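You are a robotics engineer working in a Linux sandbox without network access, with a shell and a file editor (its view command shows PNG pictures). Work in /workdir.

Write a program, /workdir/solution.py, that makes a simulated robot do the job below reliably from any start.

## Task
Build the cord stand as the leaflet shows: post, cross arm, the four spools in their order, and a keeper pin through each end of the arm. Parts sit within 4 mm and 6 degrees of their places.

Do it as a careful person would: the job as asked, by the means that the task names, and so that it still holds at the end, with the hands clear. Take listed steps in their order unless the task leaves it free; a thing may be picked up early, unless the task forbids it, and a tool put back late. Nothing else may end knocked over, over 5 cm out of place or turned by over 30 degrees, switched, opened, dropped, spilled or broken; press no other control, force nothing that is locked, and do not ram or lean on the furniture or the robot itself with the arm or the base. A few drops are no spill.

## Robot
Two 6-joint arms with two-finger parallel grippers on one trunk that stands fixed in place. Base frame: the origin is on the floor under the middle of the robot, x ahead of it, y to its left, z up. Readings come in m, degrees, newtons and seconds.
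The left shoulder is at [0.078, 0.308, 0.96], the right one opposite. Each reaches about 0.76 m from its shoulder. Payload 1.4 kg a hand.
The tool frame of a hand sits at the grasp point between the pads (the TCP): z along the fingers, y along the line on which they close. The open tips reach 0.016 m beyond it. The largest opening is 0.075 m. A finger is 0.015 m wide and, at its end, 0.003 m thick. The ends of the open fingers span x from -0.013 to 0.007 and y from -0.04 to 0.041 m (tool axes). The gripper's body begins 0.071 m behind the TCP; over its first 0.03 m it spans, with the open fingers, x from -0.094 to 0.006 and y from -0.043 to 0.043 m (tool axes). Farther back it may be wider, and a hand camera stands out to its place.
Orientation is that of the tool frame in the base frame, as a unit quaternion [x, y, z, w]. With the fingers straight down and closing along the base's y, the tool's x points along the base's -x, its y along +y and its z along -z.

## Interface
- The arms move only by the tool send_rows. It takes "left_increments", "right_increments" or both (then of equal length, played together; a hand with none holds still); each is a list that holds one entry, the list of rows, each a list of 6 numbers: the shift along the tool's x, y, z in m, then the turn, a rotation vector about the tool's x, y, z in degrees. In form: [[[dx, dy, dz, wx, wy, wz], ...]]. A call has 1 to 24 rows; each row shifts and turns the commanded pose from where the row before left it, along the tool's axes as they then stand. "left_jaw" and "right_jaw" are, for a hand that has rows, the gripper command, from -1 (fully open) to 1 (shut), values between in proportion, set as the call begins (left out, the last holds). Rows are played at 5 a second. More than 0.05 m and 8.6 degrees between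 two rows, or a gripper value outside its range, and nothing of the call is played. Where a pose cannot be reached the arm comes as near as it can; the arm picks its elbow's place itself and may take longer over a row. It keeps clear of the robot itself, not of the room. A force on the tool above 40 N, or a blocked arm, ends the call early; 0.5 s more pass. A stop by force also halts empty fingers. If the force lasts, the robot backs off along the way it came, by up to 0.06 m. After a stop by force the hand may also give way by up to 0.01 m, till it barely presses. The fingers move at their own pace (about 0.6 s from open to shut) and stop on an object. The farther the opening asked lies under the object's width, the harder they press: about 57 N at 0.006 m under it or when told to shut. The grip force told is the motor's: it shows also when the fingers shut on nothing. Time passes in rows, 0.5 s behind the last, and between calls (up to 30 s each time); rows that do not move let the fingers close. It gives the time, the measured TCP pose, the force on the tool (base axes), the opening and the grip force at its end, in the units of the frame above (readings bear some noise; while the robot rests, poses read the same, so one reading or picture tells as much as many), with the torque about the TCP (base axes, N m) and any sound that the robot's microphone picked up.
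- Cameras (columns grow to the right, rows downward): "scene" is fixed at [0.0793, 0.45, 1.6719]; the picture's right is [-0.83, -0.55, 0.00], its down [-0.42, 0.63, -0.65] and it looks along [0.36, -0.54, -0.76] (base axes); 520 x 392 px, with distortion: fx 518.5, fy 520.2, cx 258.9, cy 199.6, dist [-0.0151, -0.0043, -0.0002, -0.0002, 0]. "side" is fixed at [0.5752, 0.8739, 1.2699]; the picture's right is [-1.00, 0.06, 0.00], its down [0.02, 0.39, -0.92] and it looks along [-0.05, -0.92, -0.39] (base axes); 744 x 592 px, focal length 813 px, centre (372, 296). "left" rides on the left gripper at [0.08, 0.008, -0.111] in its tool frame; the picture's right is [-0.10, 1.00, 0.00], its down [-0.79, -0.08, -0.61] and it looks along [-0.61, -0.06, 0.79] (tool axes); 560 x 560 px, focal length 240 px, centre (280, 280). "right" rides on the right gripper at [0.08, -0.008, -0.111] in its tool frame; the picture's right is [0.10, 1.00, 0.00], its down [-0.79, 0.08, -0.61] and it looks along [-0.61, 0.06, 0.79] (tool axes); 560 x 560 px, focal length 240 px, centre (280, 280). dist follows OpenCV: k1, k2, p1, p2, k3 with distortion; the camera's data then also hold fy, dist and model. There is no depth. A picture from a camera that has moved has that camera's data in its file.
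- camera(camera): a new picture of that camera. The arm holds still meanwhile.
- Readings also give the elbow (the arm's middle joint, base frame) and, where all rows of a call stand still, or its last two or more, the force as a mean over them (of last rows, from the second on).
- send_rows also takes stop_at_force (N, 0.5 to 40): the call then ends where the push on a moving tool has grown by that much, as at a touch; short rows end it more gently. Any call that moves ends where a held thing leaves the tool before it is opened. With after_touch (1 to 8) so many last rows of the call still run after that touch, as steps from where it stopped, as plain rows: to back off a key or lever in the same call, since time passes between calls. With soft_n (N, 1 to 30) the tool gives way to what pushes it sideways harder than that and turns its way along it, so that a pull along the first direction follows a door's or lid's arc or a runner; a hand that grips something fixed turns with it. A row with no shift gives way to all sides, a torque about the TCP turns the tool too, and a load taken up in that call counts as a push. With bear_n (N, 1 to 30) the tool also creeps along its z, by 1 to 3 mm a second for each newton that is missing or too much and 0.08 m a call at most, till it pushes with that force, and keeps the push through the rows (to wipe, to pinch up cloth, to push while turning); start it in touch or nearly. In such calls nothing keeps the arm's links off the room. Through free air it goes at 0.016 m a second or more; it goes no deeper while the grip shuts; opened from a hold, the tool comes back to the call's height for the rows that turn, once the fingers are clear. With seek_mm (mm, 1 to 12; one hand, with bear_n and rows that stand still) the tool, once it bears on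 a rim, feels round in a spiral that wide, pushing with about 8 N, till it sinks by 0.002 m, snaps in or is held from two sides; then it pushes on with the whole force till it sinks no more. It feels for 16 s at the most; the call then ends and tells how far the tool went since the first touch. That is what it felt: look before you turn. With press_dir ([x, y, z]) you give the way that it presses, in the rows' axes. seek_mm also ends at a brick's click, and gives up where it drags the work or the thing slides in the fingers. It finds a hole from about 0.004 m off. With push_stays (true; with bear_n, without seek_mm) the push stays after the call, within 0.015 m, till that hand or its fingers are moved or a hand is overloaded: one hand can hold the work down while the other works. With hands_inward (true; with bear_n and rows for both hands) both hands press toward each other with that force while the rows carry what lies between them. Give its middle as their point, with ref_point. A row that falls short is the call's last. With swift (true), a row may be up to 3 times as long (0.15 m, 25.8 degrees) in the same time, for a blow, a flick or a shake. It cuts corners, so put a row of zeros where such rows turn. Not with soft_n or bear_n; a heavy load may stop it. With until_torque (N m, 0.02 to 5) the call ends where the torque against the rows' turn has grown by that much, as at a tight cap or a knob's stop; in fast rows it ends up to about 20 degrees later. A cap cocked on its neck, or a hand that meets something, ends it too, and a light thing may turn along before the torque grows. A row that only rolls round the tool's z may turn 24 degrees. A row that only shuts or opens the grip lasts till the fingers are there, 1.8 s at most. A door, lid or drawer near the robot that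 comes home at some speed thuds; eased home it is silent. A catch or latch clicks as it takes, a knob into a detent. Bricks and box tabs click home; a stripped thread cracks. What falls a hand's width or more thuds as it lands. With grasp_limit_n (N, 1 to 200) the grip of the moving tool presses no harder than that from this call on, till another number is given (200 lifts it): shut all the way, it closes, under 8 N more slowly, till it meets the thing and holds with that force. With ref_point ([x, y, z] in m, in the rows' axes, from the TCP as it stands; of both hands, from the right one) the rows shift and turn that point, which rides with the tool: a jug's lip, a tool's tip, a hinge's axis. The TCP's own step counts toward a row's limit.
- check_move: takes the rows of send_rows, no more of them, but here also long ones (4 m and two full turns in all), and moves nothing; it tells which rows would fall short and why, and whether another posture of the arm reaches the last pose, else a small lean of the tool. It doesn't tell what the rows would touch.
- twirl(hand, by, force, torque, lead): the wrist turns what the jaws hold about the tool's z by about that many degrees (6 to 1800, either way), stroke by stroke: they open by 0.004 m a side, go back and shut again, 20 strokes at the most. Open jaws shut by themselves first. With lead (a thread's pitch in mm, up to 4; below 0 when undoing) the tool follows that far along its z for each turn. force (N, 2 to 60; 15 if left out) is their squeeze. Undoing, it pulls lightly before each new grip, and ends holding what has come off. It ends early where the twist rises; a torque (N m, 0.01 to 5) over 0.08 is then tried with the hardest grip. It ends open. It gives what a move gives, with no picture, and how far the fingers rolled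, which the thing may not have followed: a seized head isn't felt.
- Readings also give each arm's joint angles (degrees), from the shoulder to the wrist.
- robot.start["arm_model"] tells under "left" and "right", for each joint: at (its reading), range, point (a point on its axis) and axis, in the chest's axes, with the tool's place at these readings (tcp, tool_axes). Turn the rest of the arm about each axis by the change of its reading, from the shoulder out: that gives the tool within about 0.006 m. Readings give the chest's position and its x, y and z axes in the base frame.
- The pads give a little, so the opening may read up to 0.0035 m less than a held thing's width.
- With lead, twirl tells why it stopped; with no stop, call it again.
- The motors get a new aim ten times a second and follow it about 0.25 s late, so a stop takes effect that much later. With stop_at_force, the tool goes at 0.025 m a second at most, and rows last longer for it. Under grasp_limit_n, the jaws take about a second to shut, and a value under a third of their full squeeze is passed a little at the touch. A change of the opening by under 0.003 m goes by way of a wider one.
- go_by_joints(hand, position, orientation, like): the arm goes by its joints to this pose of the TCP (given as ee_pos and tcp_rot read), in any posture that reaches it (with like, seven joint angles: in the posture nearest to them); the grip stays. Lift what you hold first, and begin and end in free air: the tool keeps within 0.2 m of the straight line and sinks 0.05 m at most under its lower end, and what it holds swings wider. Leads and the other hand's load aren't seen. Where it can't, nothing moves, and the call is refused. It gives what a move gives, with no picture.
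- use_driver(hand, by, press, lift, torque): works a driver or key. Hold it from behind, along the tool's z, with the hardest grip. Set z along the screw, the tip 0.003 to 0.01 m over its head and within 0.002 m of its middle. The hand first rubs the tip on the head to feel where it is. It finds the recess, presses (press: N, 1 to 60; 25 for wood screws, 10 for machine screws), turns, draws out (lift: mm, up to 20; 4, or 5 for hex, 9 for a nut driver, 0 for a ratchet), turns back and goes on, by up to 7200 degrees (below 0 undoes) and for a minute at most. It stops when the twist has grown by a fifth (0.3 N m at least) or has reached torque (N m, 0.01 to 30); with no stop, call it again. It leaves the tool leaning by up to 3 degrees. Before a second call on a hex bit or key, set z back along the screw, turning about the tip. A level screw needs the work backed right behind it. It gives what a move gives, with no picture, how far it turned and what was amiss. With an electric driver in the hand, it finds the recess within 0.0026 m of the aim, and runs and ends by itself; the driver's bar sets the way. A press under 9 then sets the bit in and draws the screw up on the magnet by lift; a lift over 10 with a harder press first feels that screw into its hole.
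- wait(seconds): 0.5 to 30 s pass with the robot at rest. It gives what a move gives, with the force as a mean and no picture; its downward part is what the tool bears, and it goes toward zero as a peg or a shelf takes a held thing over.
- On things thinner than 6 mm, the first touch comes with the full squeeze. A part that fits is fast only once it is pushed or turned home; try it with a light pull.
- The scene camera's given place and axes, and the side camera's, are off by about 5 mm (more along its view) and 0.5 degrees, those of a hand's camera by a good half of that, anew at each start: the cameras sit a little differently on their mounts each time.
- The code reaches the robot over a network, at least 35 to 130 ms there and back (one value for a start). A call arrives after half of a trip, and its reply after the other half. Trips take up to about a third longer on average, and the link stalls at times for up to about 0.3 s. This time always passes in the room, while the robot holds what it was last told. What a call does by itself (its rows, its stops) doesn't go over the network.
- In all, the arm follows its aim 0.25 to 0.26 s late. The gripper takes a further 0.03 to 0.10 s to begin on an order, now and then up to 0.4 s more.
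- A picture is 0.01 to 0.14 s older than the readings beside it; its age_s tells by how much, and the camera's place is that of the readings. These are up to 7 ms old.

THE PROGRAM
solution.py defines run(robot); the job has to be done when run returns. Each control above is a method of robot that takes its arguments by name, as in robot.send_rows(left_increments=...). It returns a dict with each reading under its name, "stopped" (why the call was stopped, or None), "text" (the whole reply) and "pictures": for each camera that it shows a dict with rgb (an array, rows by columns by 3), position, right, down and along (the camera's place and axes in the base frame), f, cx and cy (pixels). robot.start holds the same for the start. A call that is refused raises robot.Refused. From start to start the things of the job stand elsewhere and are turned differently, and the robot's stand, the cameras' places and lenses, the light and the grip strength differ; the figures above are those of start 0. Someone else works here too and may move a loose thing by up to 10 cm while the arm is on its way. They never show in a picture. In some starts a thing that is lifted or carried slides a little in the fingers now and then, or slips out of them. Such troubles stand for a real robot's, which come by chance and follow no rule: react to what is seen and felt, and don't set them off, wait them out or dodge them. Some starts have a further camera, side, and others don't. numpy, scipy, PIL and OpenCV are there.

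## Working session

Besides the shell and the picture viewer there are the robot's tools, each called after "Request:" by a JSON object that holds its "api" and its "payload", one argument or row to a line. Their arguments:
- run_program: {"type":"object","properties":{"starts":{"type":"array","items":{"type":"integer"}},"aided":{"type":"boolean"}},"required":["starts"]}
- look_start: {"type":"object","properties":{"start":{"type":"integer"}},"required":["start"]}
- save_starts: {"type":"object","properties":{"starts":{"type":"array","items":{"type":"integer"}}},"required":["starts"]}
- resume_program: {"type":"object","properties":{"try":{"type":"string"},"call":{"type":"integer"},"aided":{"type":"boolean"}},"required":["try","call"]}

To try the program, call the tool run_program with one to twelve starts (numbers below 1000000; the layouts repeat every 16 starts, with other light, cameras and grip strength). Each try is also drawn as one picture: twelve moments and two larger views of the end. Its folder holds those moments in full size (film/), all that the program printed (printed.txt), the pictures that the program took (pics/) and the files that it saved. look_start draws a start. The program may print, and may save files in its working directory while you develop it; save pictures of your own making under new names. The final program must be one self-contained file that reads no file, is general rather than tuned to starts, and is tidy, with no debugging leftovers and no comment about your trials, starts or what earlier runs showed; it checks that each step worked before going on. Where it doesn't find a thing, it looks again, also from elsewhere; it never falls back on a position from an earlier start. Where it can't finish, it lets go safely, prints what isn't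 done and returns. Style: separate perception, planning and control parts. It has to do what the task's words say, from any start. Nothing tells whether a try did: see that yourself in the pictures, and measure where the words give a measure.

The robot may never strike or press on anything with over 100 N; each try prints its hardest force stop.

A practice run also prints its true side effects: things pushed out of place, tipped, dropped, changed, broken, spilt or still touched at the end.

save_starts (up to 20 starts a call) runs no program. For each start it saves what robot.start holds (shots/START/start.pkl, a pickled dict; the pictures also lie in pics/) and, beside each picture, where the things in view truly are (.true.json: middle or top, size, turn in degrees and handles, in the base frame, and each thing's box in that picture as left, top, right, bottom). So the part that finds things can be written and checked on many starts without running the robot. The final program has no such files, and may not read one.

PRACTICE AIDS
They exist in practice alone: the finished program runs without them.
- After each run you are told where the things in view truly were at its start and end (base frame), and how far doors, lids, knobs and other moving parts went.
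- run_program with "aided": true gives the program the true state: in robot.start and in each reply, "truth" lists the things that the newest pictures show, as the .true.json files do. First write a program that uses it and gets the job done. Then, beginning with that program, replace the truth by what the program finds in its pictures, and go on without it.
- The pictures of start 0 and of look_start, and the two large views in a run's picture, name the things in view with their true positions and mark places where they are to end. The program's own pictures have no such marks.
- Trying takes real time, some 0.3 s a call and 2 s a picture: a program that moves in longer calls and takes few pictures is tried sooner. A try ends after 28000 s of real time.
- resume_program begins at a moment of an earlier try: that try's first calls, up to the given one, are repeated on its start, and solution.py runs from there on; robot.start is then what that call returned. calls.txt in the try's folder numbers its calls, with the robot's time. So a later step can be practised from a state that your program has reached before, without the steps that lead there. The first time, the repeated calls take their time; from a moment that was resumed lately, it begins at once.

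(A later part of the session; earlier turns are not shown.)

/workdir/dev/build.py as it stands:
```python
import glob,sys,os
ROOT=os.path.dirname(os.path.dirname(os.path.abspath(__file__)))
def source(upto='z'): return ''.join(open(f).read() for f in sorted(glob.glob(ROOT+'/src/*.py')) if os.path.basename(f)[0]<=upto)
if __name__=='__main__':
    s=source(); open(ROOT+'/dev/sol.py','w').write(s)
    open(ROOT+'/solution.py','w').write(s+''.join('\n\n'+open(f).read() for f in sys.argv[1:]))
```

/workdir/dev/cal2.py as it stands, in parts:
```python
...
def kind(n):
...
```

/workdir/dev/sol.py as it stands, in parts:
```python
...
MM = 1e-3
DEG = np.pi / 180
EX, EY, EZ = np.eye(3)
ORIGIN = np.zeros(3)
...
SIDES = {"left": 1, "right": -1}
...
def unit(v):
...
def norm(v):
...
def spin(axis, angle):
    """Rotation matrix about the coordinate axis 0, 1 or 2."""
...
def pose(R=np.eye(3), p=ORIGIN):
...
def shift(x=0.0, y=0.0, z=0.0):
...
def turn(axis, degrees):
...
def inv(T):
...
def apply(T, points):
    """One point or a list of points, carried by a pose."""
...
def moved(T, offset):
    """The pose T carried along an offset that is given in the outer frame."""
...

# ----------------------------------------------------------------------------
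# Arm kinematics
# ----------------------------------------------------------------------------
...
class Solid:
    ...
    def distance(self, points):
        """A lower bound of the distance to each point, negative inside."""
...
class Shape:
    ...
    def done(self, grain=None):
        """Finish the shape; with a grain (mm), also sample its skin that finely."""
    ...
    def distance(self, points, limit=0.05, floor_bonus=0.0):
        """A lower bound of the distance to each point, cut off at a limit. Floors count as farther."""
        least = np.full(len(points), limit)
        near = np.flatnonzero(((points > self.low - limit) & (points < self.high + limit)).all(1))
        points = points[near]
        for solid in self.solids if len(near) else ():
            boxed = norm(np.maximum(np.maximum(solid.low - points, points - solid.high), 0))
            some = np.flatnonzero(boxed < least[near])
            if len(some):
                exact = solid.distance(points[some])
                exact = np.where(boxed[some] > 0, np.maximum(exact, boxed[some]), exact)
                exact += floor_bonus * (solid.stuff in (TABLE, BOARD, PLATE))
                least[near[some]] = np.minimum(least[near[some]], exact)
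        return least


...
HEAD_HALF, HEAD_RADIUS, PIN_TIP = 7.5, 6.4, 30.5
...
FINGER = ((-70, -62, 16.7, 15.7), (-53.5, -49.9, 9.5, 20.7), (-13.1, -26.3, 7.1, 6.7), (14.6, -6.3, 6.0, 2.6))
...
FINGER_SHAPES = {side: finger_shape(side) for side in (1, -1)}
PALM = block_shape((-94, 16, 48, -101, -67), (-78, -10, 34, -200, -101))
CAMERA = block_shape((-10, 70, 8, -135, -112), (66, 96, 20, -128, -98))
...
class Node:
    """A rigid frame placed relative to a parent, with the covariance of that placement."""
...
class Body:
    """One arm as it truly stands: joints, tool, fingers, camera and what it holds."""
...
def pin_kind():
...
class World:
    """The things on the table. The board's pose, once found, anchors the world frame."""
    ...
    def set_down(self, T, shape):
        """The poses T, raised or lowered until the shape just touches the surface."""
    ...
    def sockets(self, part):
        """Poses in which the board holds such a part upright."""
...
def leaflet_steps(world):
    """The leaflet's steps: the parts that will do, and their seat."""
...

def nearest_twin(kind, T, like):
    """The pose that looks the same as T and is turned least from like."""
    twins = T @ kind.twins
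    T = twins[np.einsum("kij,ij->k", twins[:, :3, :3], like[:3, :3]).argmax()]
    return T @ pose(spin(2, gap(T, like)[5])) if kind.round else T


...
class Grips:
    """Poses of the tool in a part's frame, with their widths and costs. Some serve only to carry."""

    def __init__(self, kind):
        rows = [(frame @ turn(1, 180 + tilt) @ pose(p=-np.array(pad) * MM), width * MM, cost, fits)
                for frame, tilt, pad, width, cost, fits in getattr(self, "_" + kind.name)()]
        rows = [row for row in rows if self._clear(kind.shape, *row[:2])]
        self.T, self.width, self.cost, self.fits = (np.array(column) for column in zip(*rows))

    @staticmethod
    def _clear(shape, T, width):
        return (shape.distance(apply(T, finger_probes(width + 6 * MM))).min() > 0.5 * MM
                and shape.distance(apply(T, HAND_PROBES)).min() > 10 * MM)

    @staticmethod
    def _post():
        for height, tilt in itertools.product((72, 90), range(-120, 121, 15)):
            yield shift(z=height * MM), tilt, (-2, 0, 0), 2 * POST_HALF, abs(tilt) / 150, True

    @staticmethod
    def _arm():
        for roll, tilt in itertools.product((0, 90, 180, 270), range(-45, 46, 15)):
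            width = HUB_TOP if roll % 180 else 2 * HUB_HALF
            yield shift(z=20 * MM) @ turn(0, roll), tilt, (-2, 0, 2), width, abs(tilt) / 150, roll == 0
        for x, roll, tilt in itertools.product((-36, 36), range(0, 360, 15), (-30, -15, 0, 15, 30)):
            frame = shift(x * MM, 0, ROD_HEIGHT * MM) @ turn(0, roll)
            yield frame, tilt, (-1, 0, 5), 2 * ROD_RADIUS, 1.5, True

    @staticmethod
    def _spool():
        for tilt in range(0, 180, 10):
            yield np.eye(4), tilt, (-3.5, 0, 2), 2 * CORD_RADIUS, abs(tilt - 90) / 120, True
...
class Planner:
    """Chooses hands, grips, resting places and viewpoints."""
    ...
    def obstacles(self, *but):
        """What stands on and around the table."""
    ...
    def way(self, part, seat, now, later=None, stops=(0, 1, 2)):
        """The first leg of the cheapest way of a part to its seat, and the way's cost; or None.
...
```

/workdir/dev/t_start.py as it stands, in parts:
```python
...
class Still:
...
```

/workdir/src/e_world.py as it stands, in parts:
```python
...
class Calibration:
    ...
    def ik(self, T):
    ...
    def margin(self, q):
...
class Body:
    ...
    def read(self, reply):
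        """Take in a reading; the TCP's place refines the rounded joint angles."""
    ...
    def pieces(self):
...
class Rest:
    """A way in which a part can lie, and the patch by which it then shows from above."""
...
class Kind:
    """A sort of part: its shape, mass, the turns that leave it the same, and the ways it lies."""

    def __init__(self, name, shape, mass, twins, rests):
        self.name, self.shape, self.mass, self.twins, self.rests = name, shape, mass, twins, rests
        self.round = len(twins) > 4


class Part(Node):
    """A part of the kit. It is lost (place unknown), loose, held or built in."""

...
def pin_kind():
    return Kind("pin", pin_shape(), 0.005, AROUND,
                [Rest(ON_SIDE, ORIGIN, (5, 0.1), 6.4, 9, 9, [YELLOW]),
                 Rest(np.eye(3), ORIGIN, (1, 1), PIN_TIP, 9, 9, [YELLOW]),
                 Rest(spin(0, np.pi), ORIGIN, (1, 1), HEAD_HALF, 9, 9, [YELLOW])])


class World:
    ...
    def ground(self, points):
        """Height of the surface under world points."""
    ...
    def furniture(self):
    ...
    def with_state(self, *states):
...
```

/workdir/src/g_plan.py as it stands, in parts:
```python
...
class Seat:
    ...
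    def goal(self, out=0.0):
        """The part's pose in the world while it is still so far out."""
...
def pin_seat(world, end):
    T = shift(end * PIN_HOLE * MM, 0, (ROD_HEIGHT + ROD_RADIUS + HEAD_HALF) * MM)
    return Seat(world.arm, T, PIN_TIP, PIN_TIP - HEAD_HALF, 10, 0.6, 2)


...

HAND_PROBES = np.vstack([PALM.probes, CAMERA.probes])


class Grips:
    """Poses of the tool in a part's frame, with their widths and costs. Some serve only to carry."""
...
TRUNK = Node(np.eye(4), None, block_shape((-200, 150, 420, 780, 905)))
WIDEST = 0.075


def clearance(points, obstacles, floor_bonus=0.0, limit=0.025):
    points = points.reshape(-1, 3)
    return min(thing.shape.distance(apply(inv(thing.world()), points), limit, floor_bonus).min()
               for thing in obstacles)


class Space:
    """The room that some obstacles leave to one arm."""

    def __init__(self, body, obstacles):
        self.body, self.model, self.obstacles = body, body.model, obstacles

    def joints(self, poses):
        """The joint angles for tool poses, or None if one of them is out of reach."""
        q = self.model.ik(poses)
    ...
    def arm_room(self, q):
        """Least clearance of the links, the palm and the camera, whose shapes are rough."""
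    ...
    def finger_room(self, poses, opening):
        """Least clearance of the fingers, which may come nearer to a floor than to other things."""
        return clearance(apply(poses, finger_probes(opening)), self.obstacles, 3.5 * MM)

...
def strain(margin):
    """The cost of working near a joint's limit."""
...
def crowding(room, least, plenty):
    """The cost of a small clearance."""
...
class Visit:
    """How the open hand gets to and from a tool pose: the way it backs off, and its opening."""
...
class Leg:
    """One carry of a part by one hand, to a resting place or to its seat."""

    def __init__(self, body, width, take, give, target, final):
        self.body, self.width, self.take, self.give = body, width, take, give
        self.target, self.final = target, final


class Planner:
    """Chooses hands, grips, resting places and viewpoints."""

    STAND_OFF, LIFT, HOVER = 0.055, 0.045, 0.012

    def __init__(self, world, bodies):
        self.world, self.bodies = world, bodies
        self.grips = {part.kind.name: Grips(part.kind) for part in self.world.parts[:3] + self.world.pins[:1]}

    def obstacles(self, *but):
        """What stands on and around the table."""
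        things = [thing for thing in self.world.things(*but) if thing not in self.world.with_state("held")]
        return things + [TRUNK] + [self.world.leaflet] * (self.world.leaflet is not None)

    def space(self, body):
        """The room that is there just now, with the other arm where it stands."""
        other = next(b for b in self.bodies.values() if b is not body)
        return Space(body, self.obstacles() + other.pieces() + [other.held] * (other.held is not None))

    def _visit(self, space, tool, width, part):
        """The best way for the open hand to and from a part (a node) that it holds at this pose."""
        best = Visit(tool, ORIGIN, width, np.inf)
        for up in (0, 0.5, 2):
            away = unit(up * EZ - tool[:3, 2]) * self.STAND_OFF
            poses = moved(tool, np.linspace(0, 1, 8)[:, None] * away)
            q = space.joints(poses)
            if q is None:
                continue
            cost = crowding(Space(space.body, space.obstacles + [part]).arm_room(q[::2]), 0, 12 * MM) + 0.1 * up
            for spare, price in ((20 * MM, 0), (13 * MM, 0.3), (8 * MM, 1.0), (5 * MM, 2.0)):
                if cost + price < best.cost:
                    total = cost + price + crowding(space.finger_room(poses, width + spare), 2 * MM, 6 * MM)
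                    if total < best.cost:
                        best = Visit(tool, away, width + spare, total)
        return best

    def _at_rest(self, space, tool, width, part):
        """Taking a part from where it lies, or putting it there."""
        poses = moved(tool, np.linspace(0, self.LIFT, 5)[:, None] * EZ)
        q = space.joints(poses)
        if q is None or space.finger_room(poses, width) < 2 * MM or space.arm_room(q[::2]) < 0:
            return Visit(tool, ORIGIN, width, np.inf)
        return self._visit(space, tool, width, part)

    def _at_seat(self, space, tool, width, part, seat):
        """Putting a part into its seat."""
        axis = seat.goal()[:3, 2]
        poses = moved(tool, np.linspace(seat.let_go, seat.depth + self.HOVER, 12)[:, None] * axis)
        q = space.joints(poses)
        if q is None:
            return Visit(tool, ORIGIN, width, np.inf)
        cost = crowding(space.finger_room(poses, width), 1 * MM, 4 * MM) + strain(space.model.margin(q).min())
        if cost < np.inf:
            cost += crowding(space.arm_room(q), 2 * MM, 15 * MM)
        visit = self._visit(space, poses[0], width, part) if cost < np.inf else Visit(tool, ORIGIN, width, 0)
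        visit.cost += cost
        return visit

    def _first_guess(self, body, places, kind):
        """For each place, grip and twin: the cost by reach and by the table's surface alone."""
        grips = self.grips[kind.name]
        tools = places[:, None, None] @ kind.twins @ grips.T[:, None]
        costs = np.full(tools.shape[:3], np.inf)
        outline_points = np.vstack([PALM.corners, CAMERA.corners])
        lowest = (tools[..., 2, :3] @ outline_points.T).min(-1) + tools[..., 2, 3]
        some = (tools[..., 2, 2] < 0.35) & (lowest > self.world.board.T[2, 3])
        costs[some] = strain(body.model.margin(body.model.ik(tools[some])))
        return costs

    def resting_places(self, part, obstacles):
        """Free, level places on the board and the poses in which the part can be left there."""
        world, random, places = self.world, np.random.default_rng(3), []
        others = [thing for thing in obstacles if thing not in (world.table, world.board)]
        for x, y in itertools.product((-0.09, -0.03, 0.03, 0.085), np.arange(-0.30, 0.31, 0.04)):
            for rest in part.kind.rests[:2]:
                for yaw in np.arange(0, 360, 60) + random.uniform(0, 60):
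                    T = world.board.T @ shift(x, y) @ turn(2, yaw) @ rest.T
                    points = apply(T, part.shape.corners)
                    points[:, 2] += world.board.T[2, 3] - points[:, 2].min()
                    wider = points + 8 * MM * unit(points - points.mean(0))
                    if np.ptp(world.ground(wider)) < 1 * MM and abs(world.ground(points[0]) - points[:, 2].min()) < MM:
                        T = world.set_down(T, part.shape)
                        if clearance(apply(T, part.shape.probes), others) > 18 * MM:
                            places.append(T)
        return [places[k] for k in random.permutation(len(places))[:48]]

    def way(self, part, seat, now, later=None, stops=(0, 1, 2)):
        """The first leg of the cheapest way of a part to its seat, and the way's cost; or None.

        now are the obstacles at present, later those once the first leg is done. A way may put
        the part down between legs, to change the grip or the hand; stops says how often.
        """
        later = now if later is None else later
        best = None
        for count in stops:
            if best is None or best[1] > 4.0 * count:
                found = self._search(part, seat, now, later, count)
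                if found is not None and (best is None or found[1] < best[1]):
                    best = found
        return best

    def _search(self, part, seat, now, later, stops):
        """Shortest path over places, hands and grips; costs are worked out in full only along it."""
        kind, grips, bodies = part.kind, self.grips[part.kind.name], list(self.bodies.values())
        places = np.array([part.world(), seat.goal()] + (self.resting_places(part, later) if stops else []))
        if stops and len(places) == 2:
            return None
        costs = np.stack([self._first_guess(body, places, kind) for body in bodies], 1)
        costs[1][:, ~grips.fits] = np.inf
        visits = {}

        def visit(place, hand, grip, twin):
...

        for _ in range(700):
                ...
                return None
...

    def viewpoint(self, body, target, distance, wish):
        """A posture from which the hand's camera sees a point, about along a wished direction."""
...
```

```bash
cd /workdir; cat > dev/t_plan.py <<'E'
import sys; sys.path.insert(0,'dev')
from t_start import *
def load(n):
    for m in (n,n+16,n-16):
        try: d=pickle.load(open(f'v/world{m}.pkl','rb'))
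        except FileNotFoundError: continue
        if all(s=='loose' for s,_ in d['parts']): break
    robot=Still(n); W=World(); B={h:Body(robot.start,h) for h in SIDES}
    W.board.T=pose(p=d['bt'])
    for p,(s,T) in zip(W.parts,d['parts']):
        p.state,p.T=s,W.board.T@T
        if s=='loose' and not any(norm(p.T[:3,3]-S[:3,3])<.006 for S in W.sockets(p)): p.T=W.set_down(p.T,p.shape)
    return W,B
def show(T): 
    z=T[:3,2]; return f"tilt {np.degrees(np.arccos(-z[2])):3.0f} az {np.degrees(np.arctan2(z[1],z[0])):4.0f}"
for n in map(int,sys.argv[1:]):
    W,B=load(n); P=Planner(W,B); print('layout',n,W.board.T[:2,3])
    for parts,seat in leaflet_steps(W):
        part=next((p for p in parts if p.state=='loose'),None)
        if part is None: print('   missing'); continue
        for k in range(4):
            t=time.time(); r=P.way(part,seat,P.obstacles(part))
            if r is None: print(f'   {part.name:12s} NO WAY {time.time()-t:.1f}s',(inv(W.board.T)@part.T)[:3,3]*1000); break
            leg,c=r
            print(f"   {part.name:12s} {leg.body.side:5s} {'fit ' if leg.final else 'park'} cost {c:4.1f} w {leg.width*1000:.0f} take[{show(leg.take.tool)} open {(leg.take.opening-leg.width)*1000:2.0f} c {leg.take.cost:.1f}] give[{show(leg.give.tool)} open {(leg.give.opening-leg.width)*1000:2.0f} c {leg.give.cost:.1f}] {time.time()-t:.1f}s")
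            part.T=leg.target
            if leg.final: break
        part.state='built'; part.parent=seat.base; part.T=seat.T
E
export OMP_NUM_THREADS=1; (timeout 550 python dev/t_plan.py 0 1 2 3 > /tmp/a.txt 2>&1 &  timeout 550 python dev/t_plan.py 4 5 6 7 > /tmp/b.txt 2>&1; wait); cat /tmp/a.txt /tmp/b.txt
```

```text
layout 0 [ 0.53 -0.07]
   post         right fit  cost  0.2 w 22 take[tilt  15 az    1 open 20 c 0.0] give[tilt  15 az    0 open 20 c 0.1] 0.1s
   cross arm    right fit  cost  0.5 w 34 take[tilt  29 az    2 open 20 c 0.0] give[tilt  30 az   90 open 20 c 0.0] 0.0s
   red spool    right fit  cost  0.1 w 44 take[tilt  24 az   24 open 20 c 0.0] give[tilt  14 az   45 open 20 c 0.0] 0.1s
   black spool  left  fit  cost  3.8 w 44 take[tilt  36 az  -89 open  8 c 2.6] give[tilt  73 az  -32 open 20 c 0.0] 1.0s
   blue spool   left  fit  cost  0.3 w 44 take[tilt  22 az  -74 open 20 c 0.0] give[tilt  81 az  -20 open 20 c 0.2] 0.6s
   green spool  NO WAY 12.7s [169.58   7.16  16.17]
   keeper pin   right fit  cost  1.7 w 13 take[tilt  35 az -102 open 20 c 1.1] give[tilt  50 az   90 open 20 c 0.0] 5.0s
   keeper pin   right fit  cost  6.9 w 13 take[tilt  26 az   66 open 20 c 0.9] give[tilt  70 az  -10 open  5 c 5.0] 15.5s
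layout 1 [ 0.47 -0.03]
   post         right fit  cost  0.1 w 22 take[tilt  15 az   -1 open 20 c 0.0] give[tilt  15 az    0 open 20 c 0.0] 0.1s
   cross arm    right fit  cost  0.2 w 34 take[tilt  30 az  -85 open 20 c 0.0] give[tilt  30 az   90 open 20 c 0.0] 0.0s
   red spool    left  fit  cost  0.1 w 44 take[tilt  13 az  -78 open 20 c 0.0] give[tilt  70 az  -11 open 20 c 0.0] 0.1s
   black spool  left  fit  cost  0.0 w 44 take[tilt  10 az   18 open 20 c 0.0] give[tilt  50 az   -0 open 20 c 0.0] 0.1s
   blue spool   left  fit  cost  0.1 w 44 take[tilt  23 az   21 open 20 c 0.0] give[tilt  70 az  -11 open 20 c 0.0] 0.2s
   green spool  left  fit  cost  0.5 w 44 take[tilt  44 az  -38 open 20 c 0.2] give[tilt  67 az  -44 open 20 c 0.0] 0.6s
   keeper pin   right fit  cost  0.2 w 13 take[tilt  19 az   68 open 20 c 0.0] give[tilt  20 az   90 open 20 c 0.2] 3.6s
   keeper pin   right fit  cost  7.3 w 13 take[tilt  26 az  133 open  8 c 1.8] give[tilt  60 az  -10 open  5 c 4.8] 12.8s
layout 2 [0.47 0.03]
   post         right fit  cost  0.2 w 22 take[tilt  30 az    2 open 20 c 0.0] give[tilt  30 az    0 open 20 c 0.0] 0.1s
   cross arm    left  fit  cost  0.2 w 34 take[tilt  30 az  -79 open 20 c 0.0] give[tilt  30 az  -90 open 20 c 0.0] 0.0s
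   red spool    left  fit  cost  0.0 w 44 take[tilt  10 az  -89 open 20 c 0.0] give[tilt  60 az   -0 open 20 c 0.0] 0.2s
   black spool  left  fit  cost  0.0 w 44 take[tilt  11 az   28 open 20 c 0.0] give[tilt  50 az   -0 open 20 c 0.0] 0.2s
   blue spool   left  fit  cost  0.1 w 44 take[tilt  11 az  -21 open 20 c 0.0] give[tilt  51 az  -13 open 20 c 0.0] 0.4s
   green spool  left  fit  cost  0.1 w 44 take[tilt  15 az  -41 open 20 c 0.0] give[tilt  61 az  -12 open 20 c 0.0] 0.5s
   keeper pin   right fit  cost  0.3 w 13 take[tilt  20 az   88 open 20 c 0.0] give[tilt  20 az   90 open 20 c 0.0] 5.4s
   keeper pin   left  fit  cost  0.2 w 13 take[tilt  21 az   25 open 20 c 0.0] give[tilt  20 az  -90 open 20 c 0.2] 3.6s
layout 3 [0.42 0.03]
   post         right fit  cost  0.1 w 22 take[tilt  16 az   -2 open 20 c 0.0] give[tilt  15 az    0 open 20 c 0.0] 0.1s
   cross arm    right fit  cost  0.6 w 34 take[tilt  30 az  102 open 20 c 0.0] give[tilt  30 az   90 open 20 c 0.0] 0.0s
   red spool    left  fit  cost  0.2 w 44 take[tilt  23 az    1 open 20 c 0.0] give[tilt  36 az  -36 open 20 c 0.0] 0.2s
   black spool  left  fit  cost  0.2 w 44 take[tilt  23 az  -29 open 20 c 0.0] give[tilt  44 az  -30 open 20 c 0.0] 0.2s
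   blue spool   left  fit  cost  0.3 w 44 take[tilt  24 az  -27 open 20 c 0.0] give[tilt  36 az  -36 open 20 c 0.0] 0.6s
   green spool  left  fit  cost  0.1 w 44 take[tilt   9 az  -83 open 20 c 0.0] give[tilt  51 az  -13 open 20 c 0.0] 0.3s
   keeper pin   right fit  cost  0.3 w 13 take[tilt  11 az -100 open 20 c 0.0] give[tilt  10 az   90 open 20 c 0.0] 7.1s
   keeper pin   right fit  cost  7.2 w 13 take[tilt  33 az   79 open 20 c 1.2] give[tilt  60 az  -10 open  5 c 5.1] 11.5s
layout 4 [0.42 0.03]
   post         right fit  cost  0.1 w 22 take[tilt  15 az    2 open 20 c 0.0] give[tilt  15 az    0 open 20 c 0.0] 0.1s
   cross arm    left  fit  cost  1.5 w 12 take[tilt  48 az  -42 open 20 c 0.0] give[tilt  60 az   -0 open 20 c 0.0] 0.2s
   red spool    left  fit  cost  0.0 w 44 take[tilt  10 az  -24 open 20 c 0.0] give[tilt  60 az   -0 open 20 c 0.0] 0.1s
   black spool  left  fit  cost  0.1 w 44 take[tilt  20 az -100 open 20 c 0.0] give[tilt  31 az   19 open 20 c 0.0] 0.6s
   blue spool   left  fit  cost  2.6 w 44 take[tilt  28 az  -25 open  8 c 2.5] give[tilt  36 az  -36 open 20 c 0.0] 1.4s
   green spool  left  fit  cost  0.1 w 44 take[tilt  12 az -116 open 20 c 0.0] give[tilt  51 az  -13 open 20 c 0.0] 0.4s
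   keeper pin   NO WAY 27.7s [   1.71 -111.18    6.5 ]
   keeper pin   right fit  cost  0.2 w 13 take[tilt  41 az   76 open 20 c 0.0] give[tilt  40 az   90 open 20 c 0.2] 1.7s
layout 5 [ 0.47 -0.12]
   post         right fit  cost  0.0 w 22 take[tilt   1 az  -52 open 20 c 0.0] give[tilt   0 az   90 open 20 c 0.0] 0.1s
   cross arm    right fit  cost  1.7 w 12 take[tilt  43 az   41 open 20 c 0.0] give[tilt  60 az   -0 open 20 c 0.1] 0.1s
   red spool    right fit  cost  0.4 w 44 take[tilt  43 az   20 open 20 c 0.0] give[tilt  67 az   44 open 20 c 0.0] 0.7s
   black spool  left  fit  cost  0.7 w 44 take[tilt  36 az   39 open 20 c 0.0] give[tilt  71 az  -54 open 20 c 0.0] 0.8s
   blue spool   right fit  cost  0.6 w 44 take[tilt  33 az   85 open 20 c 0.0] give[tilt  40 az   90 open 20 c 0.0] 1.2s
   green spool  left  fit  cost  0.1 w 44 take[tilt  11 az   -3 open 20 c 0.0] give[tilt  70 az  -11 open 20 c 0.0] 0.2s
   keeper pin   right fit  cost  0.0 w 13 take[tilt  10 az   52 open 20 c 0.0] give[tilt  10 az   90 open 20 c 0.0] 3.2s
   keeper pin   NO WAY 22.9s [ -49.15 -109.11    6.58]
layout 6 [ 0.42 -0.03]
   post         right fit  cost  0.0 w 22 take[tilt   0 az    3 open 20 c 0.0] give[tilt   0 az   90 open 20 c 0.0] 0.1s
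   cross arm    right fit  cost  1.1 w 34 take[tilt  33 az   78 open 20 c 0.3] give[tilt  30 az   90 open 20 c 0.0] 0.0s
   red spool    right fit  cost  1.1 w 44 take[tilt   0 az   -1 open 20 c 1.1] give[tilt   0 az   90 open 20 c 0.0] 1.3s
   black spool  left  fit  cost  0.3 w 44 take[tilt  25 az  -53 open 20 c 0.0] give[tilt  48 az  -42 open 20 c 0.0] 0.3s
   blue spool   left  fit  cost  2.5 w 44 take[tilt  28 az  -17 open  8 c 2.1] give[tilt  53 az  -25 open 20 c 0.0] 0.5s
   green spool  left  fit  cost  0.1 w 44 take[tilt  22 az   -3 open 20 c 0.0] give[tilt  61 az  -12 open 20 c 0.0] 0.4s
   keeper pin   right fit  cost  1.0 w 13 take[tilt  40 az  -38 open 20 c 0.2] give[tilt  50 az   90 open 20 c 0.0] 4.1s
   keeper pin   NO WAY 23.8s [ -28.43 -175.83    6.8 ]
layout 7 [0.53 0.03]
   post         right fit  cost  0.3 w 22 take[tilt  30 az   -0 open 20 c 0.0] give[tilt  30 az    0 open 20 c 0.1] 0.0s
   cross arm    right fit  cost  1.5 w 12 take[tilt  56 az   10 open 20 c 0.0] give[tilt  76 az   16 open 20 c 0.0] 0.0s
   red spool    left  fit  cost  0.0 w 44 take[tilt   0 az   30 open 20 c 0.0] give[tilt  70 az   -0 open 20 c 0.0] 0.1s
   black spool  left  fit  cost  0.0 w 44 take[tilt  10 az  -54 open 20 c 0.0] give[tilt  50 az   -0 open 20 c 0.0] 0.1s
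   blue spool   left  fit  cost  0.5 w 44 take[tilt  20 az  -37 open 13 c 0.4] give[tilt  70 az   -0 open 20 c 0.0] 0.4s
   green spool  left  fit  cost  0.1 w 44 take[tilt  16 az  -86 open 20 c 0.0] give[tilt  70 az  -11 open 20 c 0.0] 0.2s
   keeper pin   right fit  cost  1.7 w 13 take[tilt   7 az  -76 open 20 c 0.1] give[tilt  80 az   70 open 20 c 0.7] 3.5s
   keeper pin   NO WAY 11.4s [ -62.12 -318.34    6.51]
```

```bash
cd /workdir; python - <<'E'
p='src/g_plan.py'; s=open(p).read()
a=s.index("def clearance("); b=s.index("class Space:")
s=s[:a]+'''def clearances(points, obstacles, floor_bonus=0.0, limit=0.025):
    """For each list of points, the least distance to the obstacles."""
    flat = points.reshape(-1, 3)
    each = [thing.shape.distance(apply(inv(thing.world()), flat), limit, floor_bonus) for thing in obstacles]
    return np.min(each, 0).reshape(points.shape[:-1]).min(-1)


def clearance(points, obstacles, floor_bonus=0.0):
    return clearances(points, obstacles, floor_bonus).min()


'''+s[b:]
s=s.replace("WIDEST = 0.075\n","WIDEST = 0.075\nFLOOR_BONUS = 3.5 * MM\n").replace("self.obstacles, 3.5 * MM)","self.obstacles, FLOOR_BONUS)")
a=s.index("class Planner:"); b=s.index("    def viewpoint(")
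s=s[:a]+'''STAND_OFF, LIFT, HOVER = 0.055, 0.045, 0.012


def visit_part(space, tool, width, part):
    """The best way for the open hand to and from a part (a node) that it grips at this pose."""
    best = Visit(tool, ORIGIN, width, np.inf)
    for up in (0, 0.5, 2):
        away = unit(up * EZ - tool[:3, 2]) * STAND_OFF
        poses = moved(tool, np.linspace(0, 1, 8)[:, None] * away)
        q = space.joints(poses)
        if q is None or best.cost < 0.1 * up:
            continue
        cost = crowding(Space(space.body, space.obstacles + [part]).arm_room(q[::2]), 0, 12 * MM) + 0.1 * up
        for spare, price in ((20 * MM, 0), (13 * MM, 0.3), (8 * MM, 1.0), (5 * MM, 2.0)):
            if cost + price < best.cost:
                total = cost + price + crowding(space.finger_room(poses, width + spare), 2 * MM, 6 * MM)
                if total < best.cost:
                    best = Visit(tool, away, width + spare, total)
    return best


def visit_rest(space, tool, width, part):
    """Taking a part from where it lies, or putting it there."""
    poses = moved(tool, np.linspace(0, LIFT, 5)[:, None] * EZ)
    q = space.joints(poses)
    if q is None or space.finger_room(poses, width) < 2 * MM or space.arm_room(q[::2]) < 0:
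        return Visit(tool, ORIGIN, width, np.inf)
    return visit_part(space, tool, width, part)


def visit_seat(space, tool, width, part, seat):
    """Putting a part into its seat."""
    poses = moved(tool, np.linspace(seat.let_go, seat.depth + HOVER, 12)[:, None] * seat.goal()[:3, 2])
    q = space.joints(poses)
    cost = np.inf if q is None else crowding(space.finger_room(poses, width), 1 * MM, 4 * MM)
    if cost < np.inf:
        cost += crowding(space.arm_room(q), 2 * MM, 15 * MM) + strain(space.model.margin(q).min())
    if cost == np.inf:
        return Visit(tool, ORIGIN, width, np.inf)
    visit = visit_part(space, poses[0], width, part)
    visit.cost += cost
    return visit


class WaySearch:
    """The cheapest way of a part to its seat, over places, hands and grips.

    Place 0 is where the part lies, place 1 its seat, and the rest are places to put it down
    between two legs. Costs are guessed for all choices and worked out only along the best way.
    now are the obstacles at present, later those once the first leg is done.
    """

    STOP_COST = 3.0

    def __init__(self, planner, part, seat, now, later):
        self.planner, self.part, self.seat, self.now, self.later = planner, part, seat, now, later
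        self.bodies, self.grips = list(planner.bodies.values()), planner.grips[part.kind.name]
        self.places, self.visits = [part.world(), seat.goal()], {}
        self.costs = np.stack([self._guess(self.places[0], now, 2 * MM, ORIGIN),
                               self._guess(self.places[1], later, 1 * MM, seat.goal()[:3, 2] * seat.let_go)])
        self.costs[1][:, ~self.grips.fits] = np.inf

    def _guess(self, place, obstacles, least, offset):
        """For each hand, grip and twin: the cost by reach and by room at the gripping pose alone."""
        tools = moved(place @ self.part.kind.twins @ self.grips.T[:, None], offset)
        costs = np.full((len(self.bodies),) + tools.shape[:2], np.inf)
        some = tools[..., 2, 2] < 0.35
        for hand, body in enumerate(self.bodies):
            costs[hand][some] = strain(body.model.margin(body.model.ik(tools[some])))
        for width in np.unique(self.grips.width):
            some = (costs.min(0) < np.inf) & (self.grips.width == width)[:, None]
            if some.any():
                fingers = np.vstack([FINGER_SHAPES[k].corners + k * width / 2 * EY for k in (1, -1)])
                tight = clearances(apply(tools[some], fingers), obstacles, FLOOR_BONUS, 5 * MM) < least
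                tight |= clearances(apply(tools[some], HAND_CORNERS), obstacles, 0, 10 * MM) < 8 * MM
                costs[:, some] += np.where(tight, np.inf, 0)
        return costs

    def _add_resting_places(self):
        places = self.planner.resting_places(self.part, self.later)
        floors = self.planner.world.furniture()
        self.costs = np.stack(list(self.costs) + [self._guess(T, floors, 2 * MM, ORIGIN) for T in places])
        self.places += places

    def _work_out(self, place, hand, grip, twin):
        node = Node(self.places[place] @ self.part.kind.twins[twin], None, self.part.shape)
        space = Space(self.bodies[hand], self.later if place else self.now)
        arguments = space, node.T @ self.grips.T[grip], self.grips.width[grip], node
        visit = visit_seat(*arguments, self.seat) if place == 1 else visit_rest(*arguments)
        self.visits[place, hand, grip, twin] = visit
        self.costs[place, hand, grip, twin] += visit.cost
        return visit.cost

    def _cheapest(self, stops):
        """The cost of the best way by present costs, and its visits as (place, hand, grip, twin)."""
        least = self.costs.min(3).reshape(len(self.places), -1)
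        carry = np.tile(self.grips.cost, len(self.bodies))
        ahead, choices = least[1] + carry, []
        for _ in range(stops):
            onward = least[2:] + ahead
            through = least[2:] + onward.min(1, keepdims=True)
            choices.append((through.argmin(0), onward.argmin(1)))
            ahead = through.min(0) + carry + self.STOP_COST
        holds, route = [(least[0] + ahead).argmin()], [0]
        for where, onward in reversed(choices):
            route.append(2 + where[holds[-1]])
            holds.append(onward[route[-1] - 2])
        route.append(1)
        keys = [(place, *divmod(hold, len(self.grips.cost))) for k, hold in enumerate(holds) for place in route[k:k + 2]]
        return (least[0] + ahead).min(), [(*key, self.costs[key].argmin()) for key in keys]

    def first_leg(self, stops=(0, 1, 2)):
        """The first leg of the best way with one of these numbers of stops, or None."""
        best, bound = None, np.inf
        for count in stops:
            if bound <= self.STOP_COST * count + 0.5 or self.costs[:2].min((1, 2, 3)).max() == np.inf:
                break
            if count and len(self.places) == 2:
                self._add_resting_places()
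            for _ in range(600 if len(self.places) > 2 or not count else 0):
                total, keys = self._cheapest(count)
                fresh = sorted((key for key in keys if key not in self.visits), key=lambda key: key[0] > 1)
                if total >= bound:
                    break
                if not fresh:
                    best, bound = self._leg(*keys[:2], total), total
                    break
                for key in fresh:
                    if self._work_out(*key) > 0.5:
                        break
        return best

    def _leg(self, take, give, cost):
        twins = self.part.kind.twins
        place, hand, grip, twin = give
        return Leg(self.bodies[hand], self.grips.width[grip], self.visits[take], self.visits[give],
                   self.places[0] @ twins[take[3]], self.places[place] @ twins[twin], place == 1, cost)


class Planner:
    """Chooses hands, grips, resting places and viewpoints."""

    def __init__(self, world, bodies):
        self.world, self.bodies = world, bodies
        self.grips = {part.kind.name: Grips(part.kind) for part in self.world.parts[:3] + self.world.pins[:1]}

    def obstacles(self, *but):
        """What stands on and around the table."""
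        things = [thing for thing in self.world.things(*but) if thing not in self.world.with_state("held")]
        return things + [TRUNK] + [self.world.leaflet] * (self.world.leaflet is not None)

    def space(self, body):
        """The room that is there just now, with the other arm where it stands."""
        other = next(b for b in self.bodies.values() if b is not body)
        return Space(body, self.obstacles() + other.pieces() + [other.held] * (other.held is not None))

    def resting_places(self, part, obstacles):
        """Free, level places on the board and the poses in which the part can be left there."""
        world, random, places = self.world, np.random.default_rng(3), []
        others = [thing for thing in obstacles if thing not in (world.table, world.board)]
        choices = list(itertools.product((-0.09, -0.03, 0.03, 0.085), np.arange(-0.30, 0.31, 0.04),
                                         part.kind.rests[:part.kind.steady], range(0, 360, 30)))
        random.shuffle(choices)
        for x, y, rest, yaw in sorted(choices, key=lambda c: abs(c[1]) * random.uniform()):
            T = world.board.T @ shift(x, y) @ turn(2, yaw) @ rest.T
            points = apply(T, part.shape.probes)
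            wider = points + 8 * MM * unit(points - points.mean(0))
            if np.abs(world.ground(wider) - world.board.T[2, 3]).max() < 1 * MM:
                T = world.set_down(T, part.shape)
                if clearance(apply(T, part.shape.probes), others) > 18 * MM:
                    places.append(T)
            if len(places) == 60:
                break
        return places

'''+s[b:]
s=s.replace('''    def __init__(self, body, width, take, give, target, final):
        self.body, self.width, self.take, self.give = body, width, take, give
        self.target, self.final = target, final''','''    def __init__(self, body, width, take, give, source, target, final, cost):
        self.body, self.width, self.take, self.give = body, width, take, give
        self.source, self.target, self.final, self.cost = source, target, final, cost''')
s=s.replace("HAND_PROBES = np.vstack([PALM.probes, CAMERA.probes])\n","HAND_PROBES = np.vstack([PALM.probes, CAMERA.probes])\nHAND_CORNERS = np.vstack([PALM.corners, CAMERA.corners])\n")
open(p,'w').write(s)
p='src/e_world.py'; s=open(p).read()
s=s.replace('''    """A sort of part: its shape, mass, the turns that leave it the same, and the ways it lies."""

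    def __init__(self, name, shape, mass, twins, rests):
        self.name, self.shape, self.mass, self.twins, self.rests = name, shape, mass, twins, rests
''','''    """A sort of part: its shape, mass, the turns that leave it the same, and the ways it lies.

    The first few of these ways are steady enough to leave the part in on purpose.
    """

    def __init__(self, name, shape, mass, twins, rests, steady=2):
        self.name, self.shape, self.mass, self.twins = name, shape, mass, twins
        self.rests, self.steady = rests, steady
''')
s=s.replace("Rest(spin(0, np.pi), ORIGIN, (1, 1), HEAD_HALF, 9, 9, [YELLOW])])","Rest(spin(0, np.pi), ORIGIN, (1, 1), HEAD_HALF, 9, 9, [YELLOW])], steady=1)")
open(p,'w').write(s)
p='dev/t_plan.py'; s=open(p).read()
s=s.replace("r=P.way(part,seat,P.obstacles(part))","r=WaySearch(P,part,seat,P.obstacles(part),P.obstacles(part)).first_leg()").replace("leg,c=r","leg,c=r,r.cost")
s=s.replace('            print(f"   {part.name:12s} {leg','            if c>1.6 or not leg.final: print(f"   {part.name:12s} {leg')
open(p,'w').write(s)
E
python dev/build.py; export OMP_NUM_THREADS=1; (timeout 550 python dev/t_plan.py $(seq 0 7) > /tmp/a.txt 2>&1 &  timeout 550 python dev/t_plan.py $(seq 8 15) > /tmp/b.txt 2>&1; wait); cat /tmp/a.txt /tmp/b.txt
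```

```text
layout 0 [ 0.53 -0.07]
   black spool  left  fit  cost  3.8 w 44 take[tilt  36 az  -89 open  8 c 2.6] give[tilt  73 az  -32 open 20 c 0.0] 0.5s
   green spool  NO WAY 0.4s [169.58   7.16  16.17]
   keeper pin   right fit  cost  1.7 w 13 take[tilt  35 az -102 open 20 c 1.1] give[tilt  50 az   90 open 20 c 0.0] 1.5s
   keeper pin   right fit  cost  6.9 w 13 take[tilt  26 az   66 open 20 c 0.9] give[tilt  70 az  -10 open  5 c 5.0] 2.6s
layout 1 [ 0.47 -0.03]
   keeper pin   right fit  cost  7.3 w 13 take[tilt  26 az  133 open  8 c 1.8] give[tilt  60 az  -10 open  5 c 4.8] 2.9s
layout 2 [0.47 0.03]
layout 3 [0.42 0.03]
   keeper pin   right fit  cost  7.2 w 13 take[tilt  33 az   79 open 20 c 1.2] give[tilt  60 az  -10 open  5 c 5.1] 4.4s
layout 4 [0.42 0.03]
   blue spool   left  fit  cost  2.6 w 44 take[tilt  28 az  -25 open  8 c 2.5] give[tilt  36 az  -36 open 20 c 0.0] 0.5s
   keeper pin   NO WAY 1.4s [   1.71 -111.18    6.5 ]
layout 5 [ 0.47 -0.12]
   cross arm    right fit  cost  1.7 w 12 take[tilt  43 az   41 open 20 c 0.0] give[tilt  60 az   -0 open 20 c 0.1] 0.1s
   keeper pin   NO WAY 1.2s [ -49.15 -109.11    6.58]
layout 6 [ 0.42 -0.03]
   blue spool   left  fit  cost  2.5 w 44 take[tilt  28 az  -17 open  8 c 2.1] give[tilt  53 az  -25 open 20 c 0.0] 0.3s
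   keeper pin   right park cost  9.4 w 13 take[tilt  11 az  103 open 13 c 2.0] give[tilt  10 az   90 open 20 c 0.3] 3.7s
   keeper pin   left  fit  cost  2.7 w 13 take[tilt  40 az  -90 open 20 c 1.9] give[tilt  50 az -100 open 20 c 0.2] 0.2s
layout 7 [0.53 0.03]
   keeper pin   right fit  cost  1.7 w 13 take[tilt   7 az  -76 open 20 c 0.1] give[tilt  80 az   70 open 20 c 0.7] 0.9s
   keeper pin   right park cost 14.8 w 13 take[tilt   1 az  152 open 20 c 0.7] give[tilt  10 az   30 open 13 c 1.9] 5.6s
   keeper pin   right fit  cost  7.9 w 13 take[tilt  20 az  -60 open 20 c 0.9] give[tilt  70 az  -10 open  5 c 5.4] 2.5s
layout 8 [0.42 0.03]
   black spool  left  fit  cost  2.6 w 44 take[tilt  50 az -103 open 20 c 2.2] give[tilt  61 az  -62 open 20 c 0.0] 0.2s
   keeper pin   right park cost  7.9 w 13 take[tilt  11 az  104 open 20 c 0.3] give[tilt  10 az  120 open 20 c 0.3] 5.0s
   keeper pin   left  fit  cost  3.7 w 13 take[tilt  40 az  -60 open 20 c 2.4] give[tilt  50 az  -90 open 20 c 0.0] 1.6s
layout 9 [0.42 0.07]
layout 10 [0.53 0.07]
   blue spool   left  park cost  4.6 w 44 take[tilt  41 az  -11 open 20 c 0.0] give[tilt  40 az  -50 open 20 c 0.0] 0.9s
   keeper pin   right park cost 12.4 w 13 take[tilt  21 az   40 open 20 c 0.8] give[tilt  20 az   30 open 20 c 0.8] 3.6s
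   keeper pin   right fit  cost  7.2 w 13 take[tilt  20 az  -60 open  5 c 4.9] give[tilt  90 az   70 open 13 c 0.7] 2.8s
   keeper pin   NO WAY 1.3s [ -46.58 -181.8     6.54]
layout 11 [ 0.53 -0.07]
   cross arm    right fit  cost  2.5 w 12 take[tilt  48 az   22 open 20 c 0.0] give[tilt  61 az  -17 open 20 c 0.0] 0.1s
layout 12 [0.42 0.07]
   keeper pin   NO WAY 1.5s [ -66.48 -188.3     6.82]
layout 13 [ 0.47 -0.03]
   black spool  left  fit  cost  1.9 w 44 take[tilt  32 az  -12 open  8 c 1.7] give[tilt  64 az  -34 open 20 c 0.0] 0.6s
   keeper pin   right fit  cost  6.1 w 13 take[tilt  21 az   63 open  5 c 4.7] give[tilt  70 az   70 open 20 c 0.6] 2.9s
   keeper pin   right park cost 14.0 w 13 take[tilt  12 az  173 open 13 c 2.4] give[tilt  14 az   45 open 13 c 3.2] 5.7s
   keeper pin   left  fit  cost  3.2 w 13 take[tilt  30 az  -90 open 20 c 1.5] give[tilt  60 az  -80 open 20 c 0.0] 0.4s
layout 14 [0.42 0.03]
   keeper pin   NO WAY 1.4s [ -93.26 -193.56    6.46]
   keeper pin   NO WAY 1.4s [ -94.95 -112.52    6.42]
layout 15 [ 0.42 -0.12]
   cross arm    right fit  cost  1.6 w 12 take[tilt  30 az  -60 open 20 c 0.0] give[tilt  33 az  114 open 20 c 0.0] 0.1s
   blue spool   left  fit  cost  2.4 w 44 take[tilt  20 az  -78 open 20 c 0.0] give[tilt  71 az  -21 open 20 c 1.5] 0.3s
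   keeper pin   NO WAY 1.5s [ -37.46 -134.53    6.94]
   keeper pin   right fit  cost  6.4 w 13 take[tilt  30 az  -79 open 20 c 0.5] give[tilt  60 az  -30 open  5 c 5.0] 5.0s
```

```bash
cd /workdir; python - <<'E'
p='src/g_plan.py'; s=open(p).read()
s=s.replace("FLOOR_BONUS = 3.5 * MM","FLOOR_EASE = 4.5").replace("FLOOR_BONUS","FLOOR_EASE").replace("floor_bonus=0.0","floor_ease=1.0").replace("floor_bonus","floor_ease").replace("obstacles, 0, 10 * MM)","obstacles, 1.0, 10 * MM)")
a=s.index("    @staticmethod\n    def _pin():"); b=s.index("# ----------------------------------------------------------------------------\n# Room to move")
s=s[:a]+'''    @staticmethod
    def _pin():
        """The pads' ends reach just past the pin's axis, so that a lying pin can be taken."""
        (_, back, front, _), tip = FINGER[-1], FINGER[-1][0]
        for tilt in range(0, 360, 10):
            yield np.eye(4), tilt, (0, 0, 6), 2 * HEAD_RADIUS, 0.0, True
            along, across = np.cos(tilt * DEG), np.sin(tilt * DEG)
            if abs(across) > 0.6:
                corner = np.array([front if along * across < 0 else back, 0, tip]) * (min(abs(along) * 2.5, 1), 0, 1)
                pad = corner - (5 - (front - abs(corner[0])) * abs(along)) * np.sign(across) * np.array([-along, 0, across])
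                for up, cost in ((0, 0.2), (3, 0.5)):
                    yield shift(z=up * MM), tilt, pad, 2 * HEAD_RADIUS, cost + abs(along), True


'''+s[b:]
s=s.replace('''def nearest_twin(''','''def levelled(kind, T):
    """A round part's pose, spun so that its y is level."""
    return T @ pose(spin(2, np.arctan2(T[2, 1], T[2, 0]))) if kind.round and abs(T[2, 2]) < 0.9 else T


def nearest_twin(''')
s=s.replace("self.places, self.visits = [part.world(), seat.goal()], {}","self.places, self.visits = [levelled(part.kind, part.world()), seat.goal()], {}")
open(p,'w').write(s)
p='src/b_shapes.py'; s=open(p).read()
s=s.replace("floor_bonus=0.0","floor_ease=1.0").replace("exact += floor_bonus * (solid.stuff in (TABLE, BOARD, PLATE))","exact *= floor_ease if solid.stuff in (TABLE, BOARD, PLATE) else 1").replace("Floors count as farther.","Floors count so many times as far.")
s=s.replace('"""A lower bound of the distance to each point, cut off at a limit. Floors count so many times as far."""','"""A lower bound of each point\'s distance, up to a limit. Floors count so many times as far."""')
open(p,'w').write(s)
E
python dev/build.py; cat > /tmp/t.py <<'E'
import sys; sys.path.insert(0,'dev')
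from sol import *
np.set_printoptions(precision=1,suppress=True,linewidth=200)
g=Grips(pin_kind()); print(len(g.T))
F=FINGER_SHAPES[1]
for T,c in zip(g.T,g.cost):
    if 0<c and not (c-.5)%1 <0 :
        tip=apply(T,F.corners[F.corners[:,2]>.014]); z=T[:3,2]
        ax=np.linspace(-7.5,7.5,31)[:,None]*MM*EZ; inside=F.distance(apply(inv(T),ax)+.001*EY)<0
        print(round(np.degrees(np.arctan2(-z[0],-z[2]))),round(c,2),'past axis',round((tip[:,0]*np.sign(z[0])).max()*1000,1),'chord',ax[inside,2][[0,-1]]*1000)
E
python /tmp/t.py | sed -n '1,44p'
```

```text
80
40 0.97 past axis 8.5 chord [-4.   7.5]
40 1.27 past axis 8.5 chord [-1.   7.5]
50 0.84 past axis 8.8 chord [-5.   7.5]
50 1.14 past axis 8.8 chord [-2.   7.5]
60 0.7 past axis 8.7 chord [-4.5  7.5]
60 1.0 past axis 8.7 chord [-1.5  7.5]
70 0.54 past axis 7.6 chord [-4.5  7.5]
70 0.84 past axis 7.6 chord [-1.5  7.5]
80 0.37 past axis 5.7 chord [-6.5  7.5]
80 0.67 past axis 5.7 chord [-3.5  7.5]
90 0.2 past axis 5.0 chord [-7.5  6. ]
90 0.5 past axis 5.0 chord [-6.5  7.5]
100 0.37 past axis 5.7 chord [-7.5  4. ]
100 0.67 past axis 5.7 chord [-7.5  7. ]
110 0.54 past axis 7.5 chord [-7.5  2.5]
110 0.84 past axis 7.5 chord [-7.5  5.5]
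120 0.7 past axis 8.7 chord [-7.5  3. ]
120 1.0 past axis 8.7 chord [-7.5  6. ]
130 0.84 past axis 8.8 chord [-7.5  4. ]
130 1.14 past axis 8.8 chord [-7.5  7. ]
140 0.97 past axis 8.6 chord [-7.5  4. ]
140 1.27 past axis 8.6 chord [-7.5  7. ]
-140 0.97 past axis 8.5 chord [-7.5  4. ]
-140 1.27 past axis 8.5 chord [-7.5  7. ]
-130 0.84 past axis 8.8 chord [-7.5  5. ]
-130 1.14 past axis 8.8 chord [-7.5  7.5]
-120 0.7 past axis 8.7 chord [-7.5  4.5]
-120 1.0 past axis 8.7 chord [-7.5  7.5]
-110 0.54 past axis 7.6 chord [-7.5  4.5]
-110 0.84 past axis 7.6 chord [-7.5  7.5]
-100 0.37 past axis 5.7 chord [-7.5  6.5]
-100 0.67 past axis 5.7 chord [-5.   7.5]
-90 0.2 past axis 5.0 chord [-6.   7.5]
-90 0.5 past axis 5.0 chord [-3.   7.5]
-80 0.37 past axis 5.7 chord [-4.   7.5]
-80 0.67 past axis 5.7 chord [-1.   7.5]
-70 0.54 past axis 7.5 chord [-2.5  7.5]
-70 0.84 past axis 7.5 chord [0.5 7.5]
-60 0.7 past axis 8.6 chord [-3.   7.5]
-60 1.0 past axis 8.6 chord [0.  7.5]
-50 0.84 past axis 8.8 chord [-4.   7.5]
-50 1.14 past axis 8.8 chord [-1.   7.5]
-40 0.97 past axis 8.6 chord [-4.   7.5]
```

```bash
cd /workdir; python - <<'E'
p='src/g_plan.py'; s=open(p).read()
a=s.index("    @staticmethod\n    def _pin():"); b=s.index("# ----------------------------------------------------------------------------\n# Room to move")
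s=s[:a]+'''    @staticmethod
    def _pin():
        """For a pin that lies, the pads' lower corner reaches only a little past its axis."""
        tip, _, half_width, _ = FINGER[-1]
        for tilt in range(0, 360, 10):
            yield np.eye(4), tilt, (0, 0, 6), 2 * HEAD_RADIUS, 0.0, True
            along, across = np.cos(tilt * DEG), np.sin(tilt * DEG)
            for up, cost in ((0, 0.2), (3, 0.5)) if abs(across) > 0.6 else ():
                end = ((half_width * abs(along) - 5) * np.sign(across), 0, up - 1.3 * half_width * abs(across) * along)
                yield pose(p=np.array(end) * MM), tilt, (0, 0, tip), 2 * HEAD_RADIUS, cost + along ** 2, True


'''+s[b:]
s=s.replace("PIN_TIP - HEAD_HALF, 10, 0.6, 2)","PIN_TIP - HEAD_HALF, 12, 0.6, 2)")
open(p,'w').write(s)
E
python dev/build.py; python /tmp/t.py | sed -n '1,44p' | awk 'NR%4==1'; export OMP_NUM_THREADS=1; (timeout 550 python dev/t_plan.py $(seq 0 7) > /tmp/a.txt 2>&1 &  timeout 550 python dev/t_plan.py $(seq 8 15) > /tmp/b.txt 2>&1; wait); cat /tmp/a.txt /tmp/b.txt | grep -v 'spool.*fit\|arm.*fit'
```

```text
80
50 0.91 past axis 5.0 chord [-2.   7.5]
70 0.62 past axis 5.0 chord [-5.5  7.5]
90 0.5 past axis 5.0 chord [-6.5  7.5]
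110 0.62 past axis 5.1 chord [-7.5  7.5]
130 0.91 past axis 5.2 chord [-7.5  7.5]
-140 1.09 past axis 5.0 chord [-3.  7.]
-120 0.75 past axis 5.0 chord [-1.5  7.5]
-100 0.53 past axis 5.0 chord [-2.5  7.5]
-80 0.53 past axis 5.1 chord [-3.5  7.5]
-60 0.75 past axis 5.1 chord [-3.5  7.5]
layout 0 [ 0.53 -0.07]
   green spool  NO WAY 0.0s [169.58   7.16  16.17]
   keeper pin   right fit  cost  4.6 w 13 take[tilt  36 az   66 open 20 c 0.0] give[tilt  60 az  -30 open  5 c 3.9] 2.0s
layout 1 [ 0.47 -0.03]
   keeper pin   right fit  cost  6.3 w 13 take[tilt  26 az  133 open  8 c 1.2] give[tilt  60 az  -10 open  5 c 4.4] 3.0s
layout 2 [0.47 0.03]
layout 3 [0.42 0.03]
   keeper pin   right fit  cost  5.1 w 13 take[tilt  33 az   79 open 20 c 0.0] give[tilt  60 az  120 open 20 c 3.9] 3.2s
layout 4 [0.42 0.03]
   keeper pin   NO WAY 0.1s [   1.71 -111.18    6.5 ]
layout 5 [ 0.47 -0.12]
   keeper pin   NO WAY 0.1s [ -49.15 -109.11    6.58]
layout 6 [ 0.42 -0.03]
   keeper pin   right park cost 10.2 w 13 take[tilt  46 az   45 open  8 c 1.5] give[tilt  50 az   30 open 20 c 0.8] 3.6s
   keeper pin   right park cost  4.2 w 13 take[tilt  30 az   30 open 20 c 0.0] give[tilt  30 az   90 open 20 c 0.0] 2.4s
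layout 7 [0.53 0.03]
   keeper pin   right park cost 15.2 w 13 take[tilt   9 az  -29 open 20 c 0.1] give[tilt  10 az   30 open 20 c 0.0] 4.1s
   keeper pin   right park cost 11.4 w 13 take[tilt  50 az   30 open 20 c 0.8] give[tilt  50 az   60 open 13 c 3.3] 4.9s
   keeper pin   left  fit  cost  3.0 w 13 take[tilt  30 az -120 open  8 c 2.6] give[tilt  60 az  -70 open 20 c 0.0] 1.1s
layout 8 [0.42 0.03]
   keeper pin   right park cost  4.2 w 13 take[tilt  31 az  104 open 20 c 0.0] give[tilt  30 az   90 open 20 c 0.0] 2.2s
layout 9 [0.42 0.07]
layout 10 [0.53 0.07]
   blue spool   left  park cost  4.6 w 44 take[tilt  41 az  -11 open 20 c 0.0] give[tilt  40 az  -50 open 20 c 0.0] 1.0s
   keeper pin   NO WAY 2.9s [  62.55 -302.93    6.44]
   keeper pin   NO WAY 2.1s [ -46.58 -181.8     6.54]
layout 11 [ 0.53 -0.07]
layout 12 [0.42 0.07]
   keeper pin   NO WAY 1.3s [ -66.48 -188.3     6.82]
layout 13 [ 0.47 -0.03]
   keeper pin   NO WAY 1.9s [-103.98 -254.83    6.5 ]
   keeper pin   NO WAY 1.2s [ -13.12 -163.18    6.7 ]
layout 14 [0.42 0.03]
   keeper pin   NO WAY 1.2s [ -93.26 -193.56    6.46]
   keeper pin   NO WAY 1.2s [ -94.95 -112.52    6.42]
layout 15 [ 0.42 -0.12]
   keeper pin   NO WAY 1.1s [ -37.46 -134.53    6.94]
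   keeper pin   right fit  cost  4.5 w 13 take[tilt  28 az  -97 open 20 c 0.0] give[tilt  60 az  -30 open  5 c 3.8] 3.0s
```

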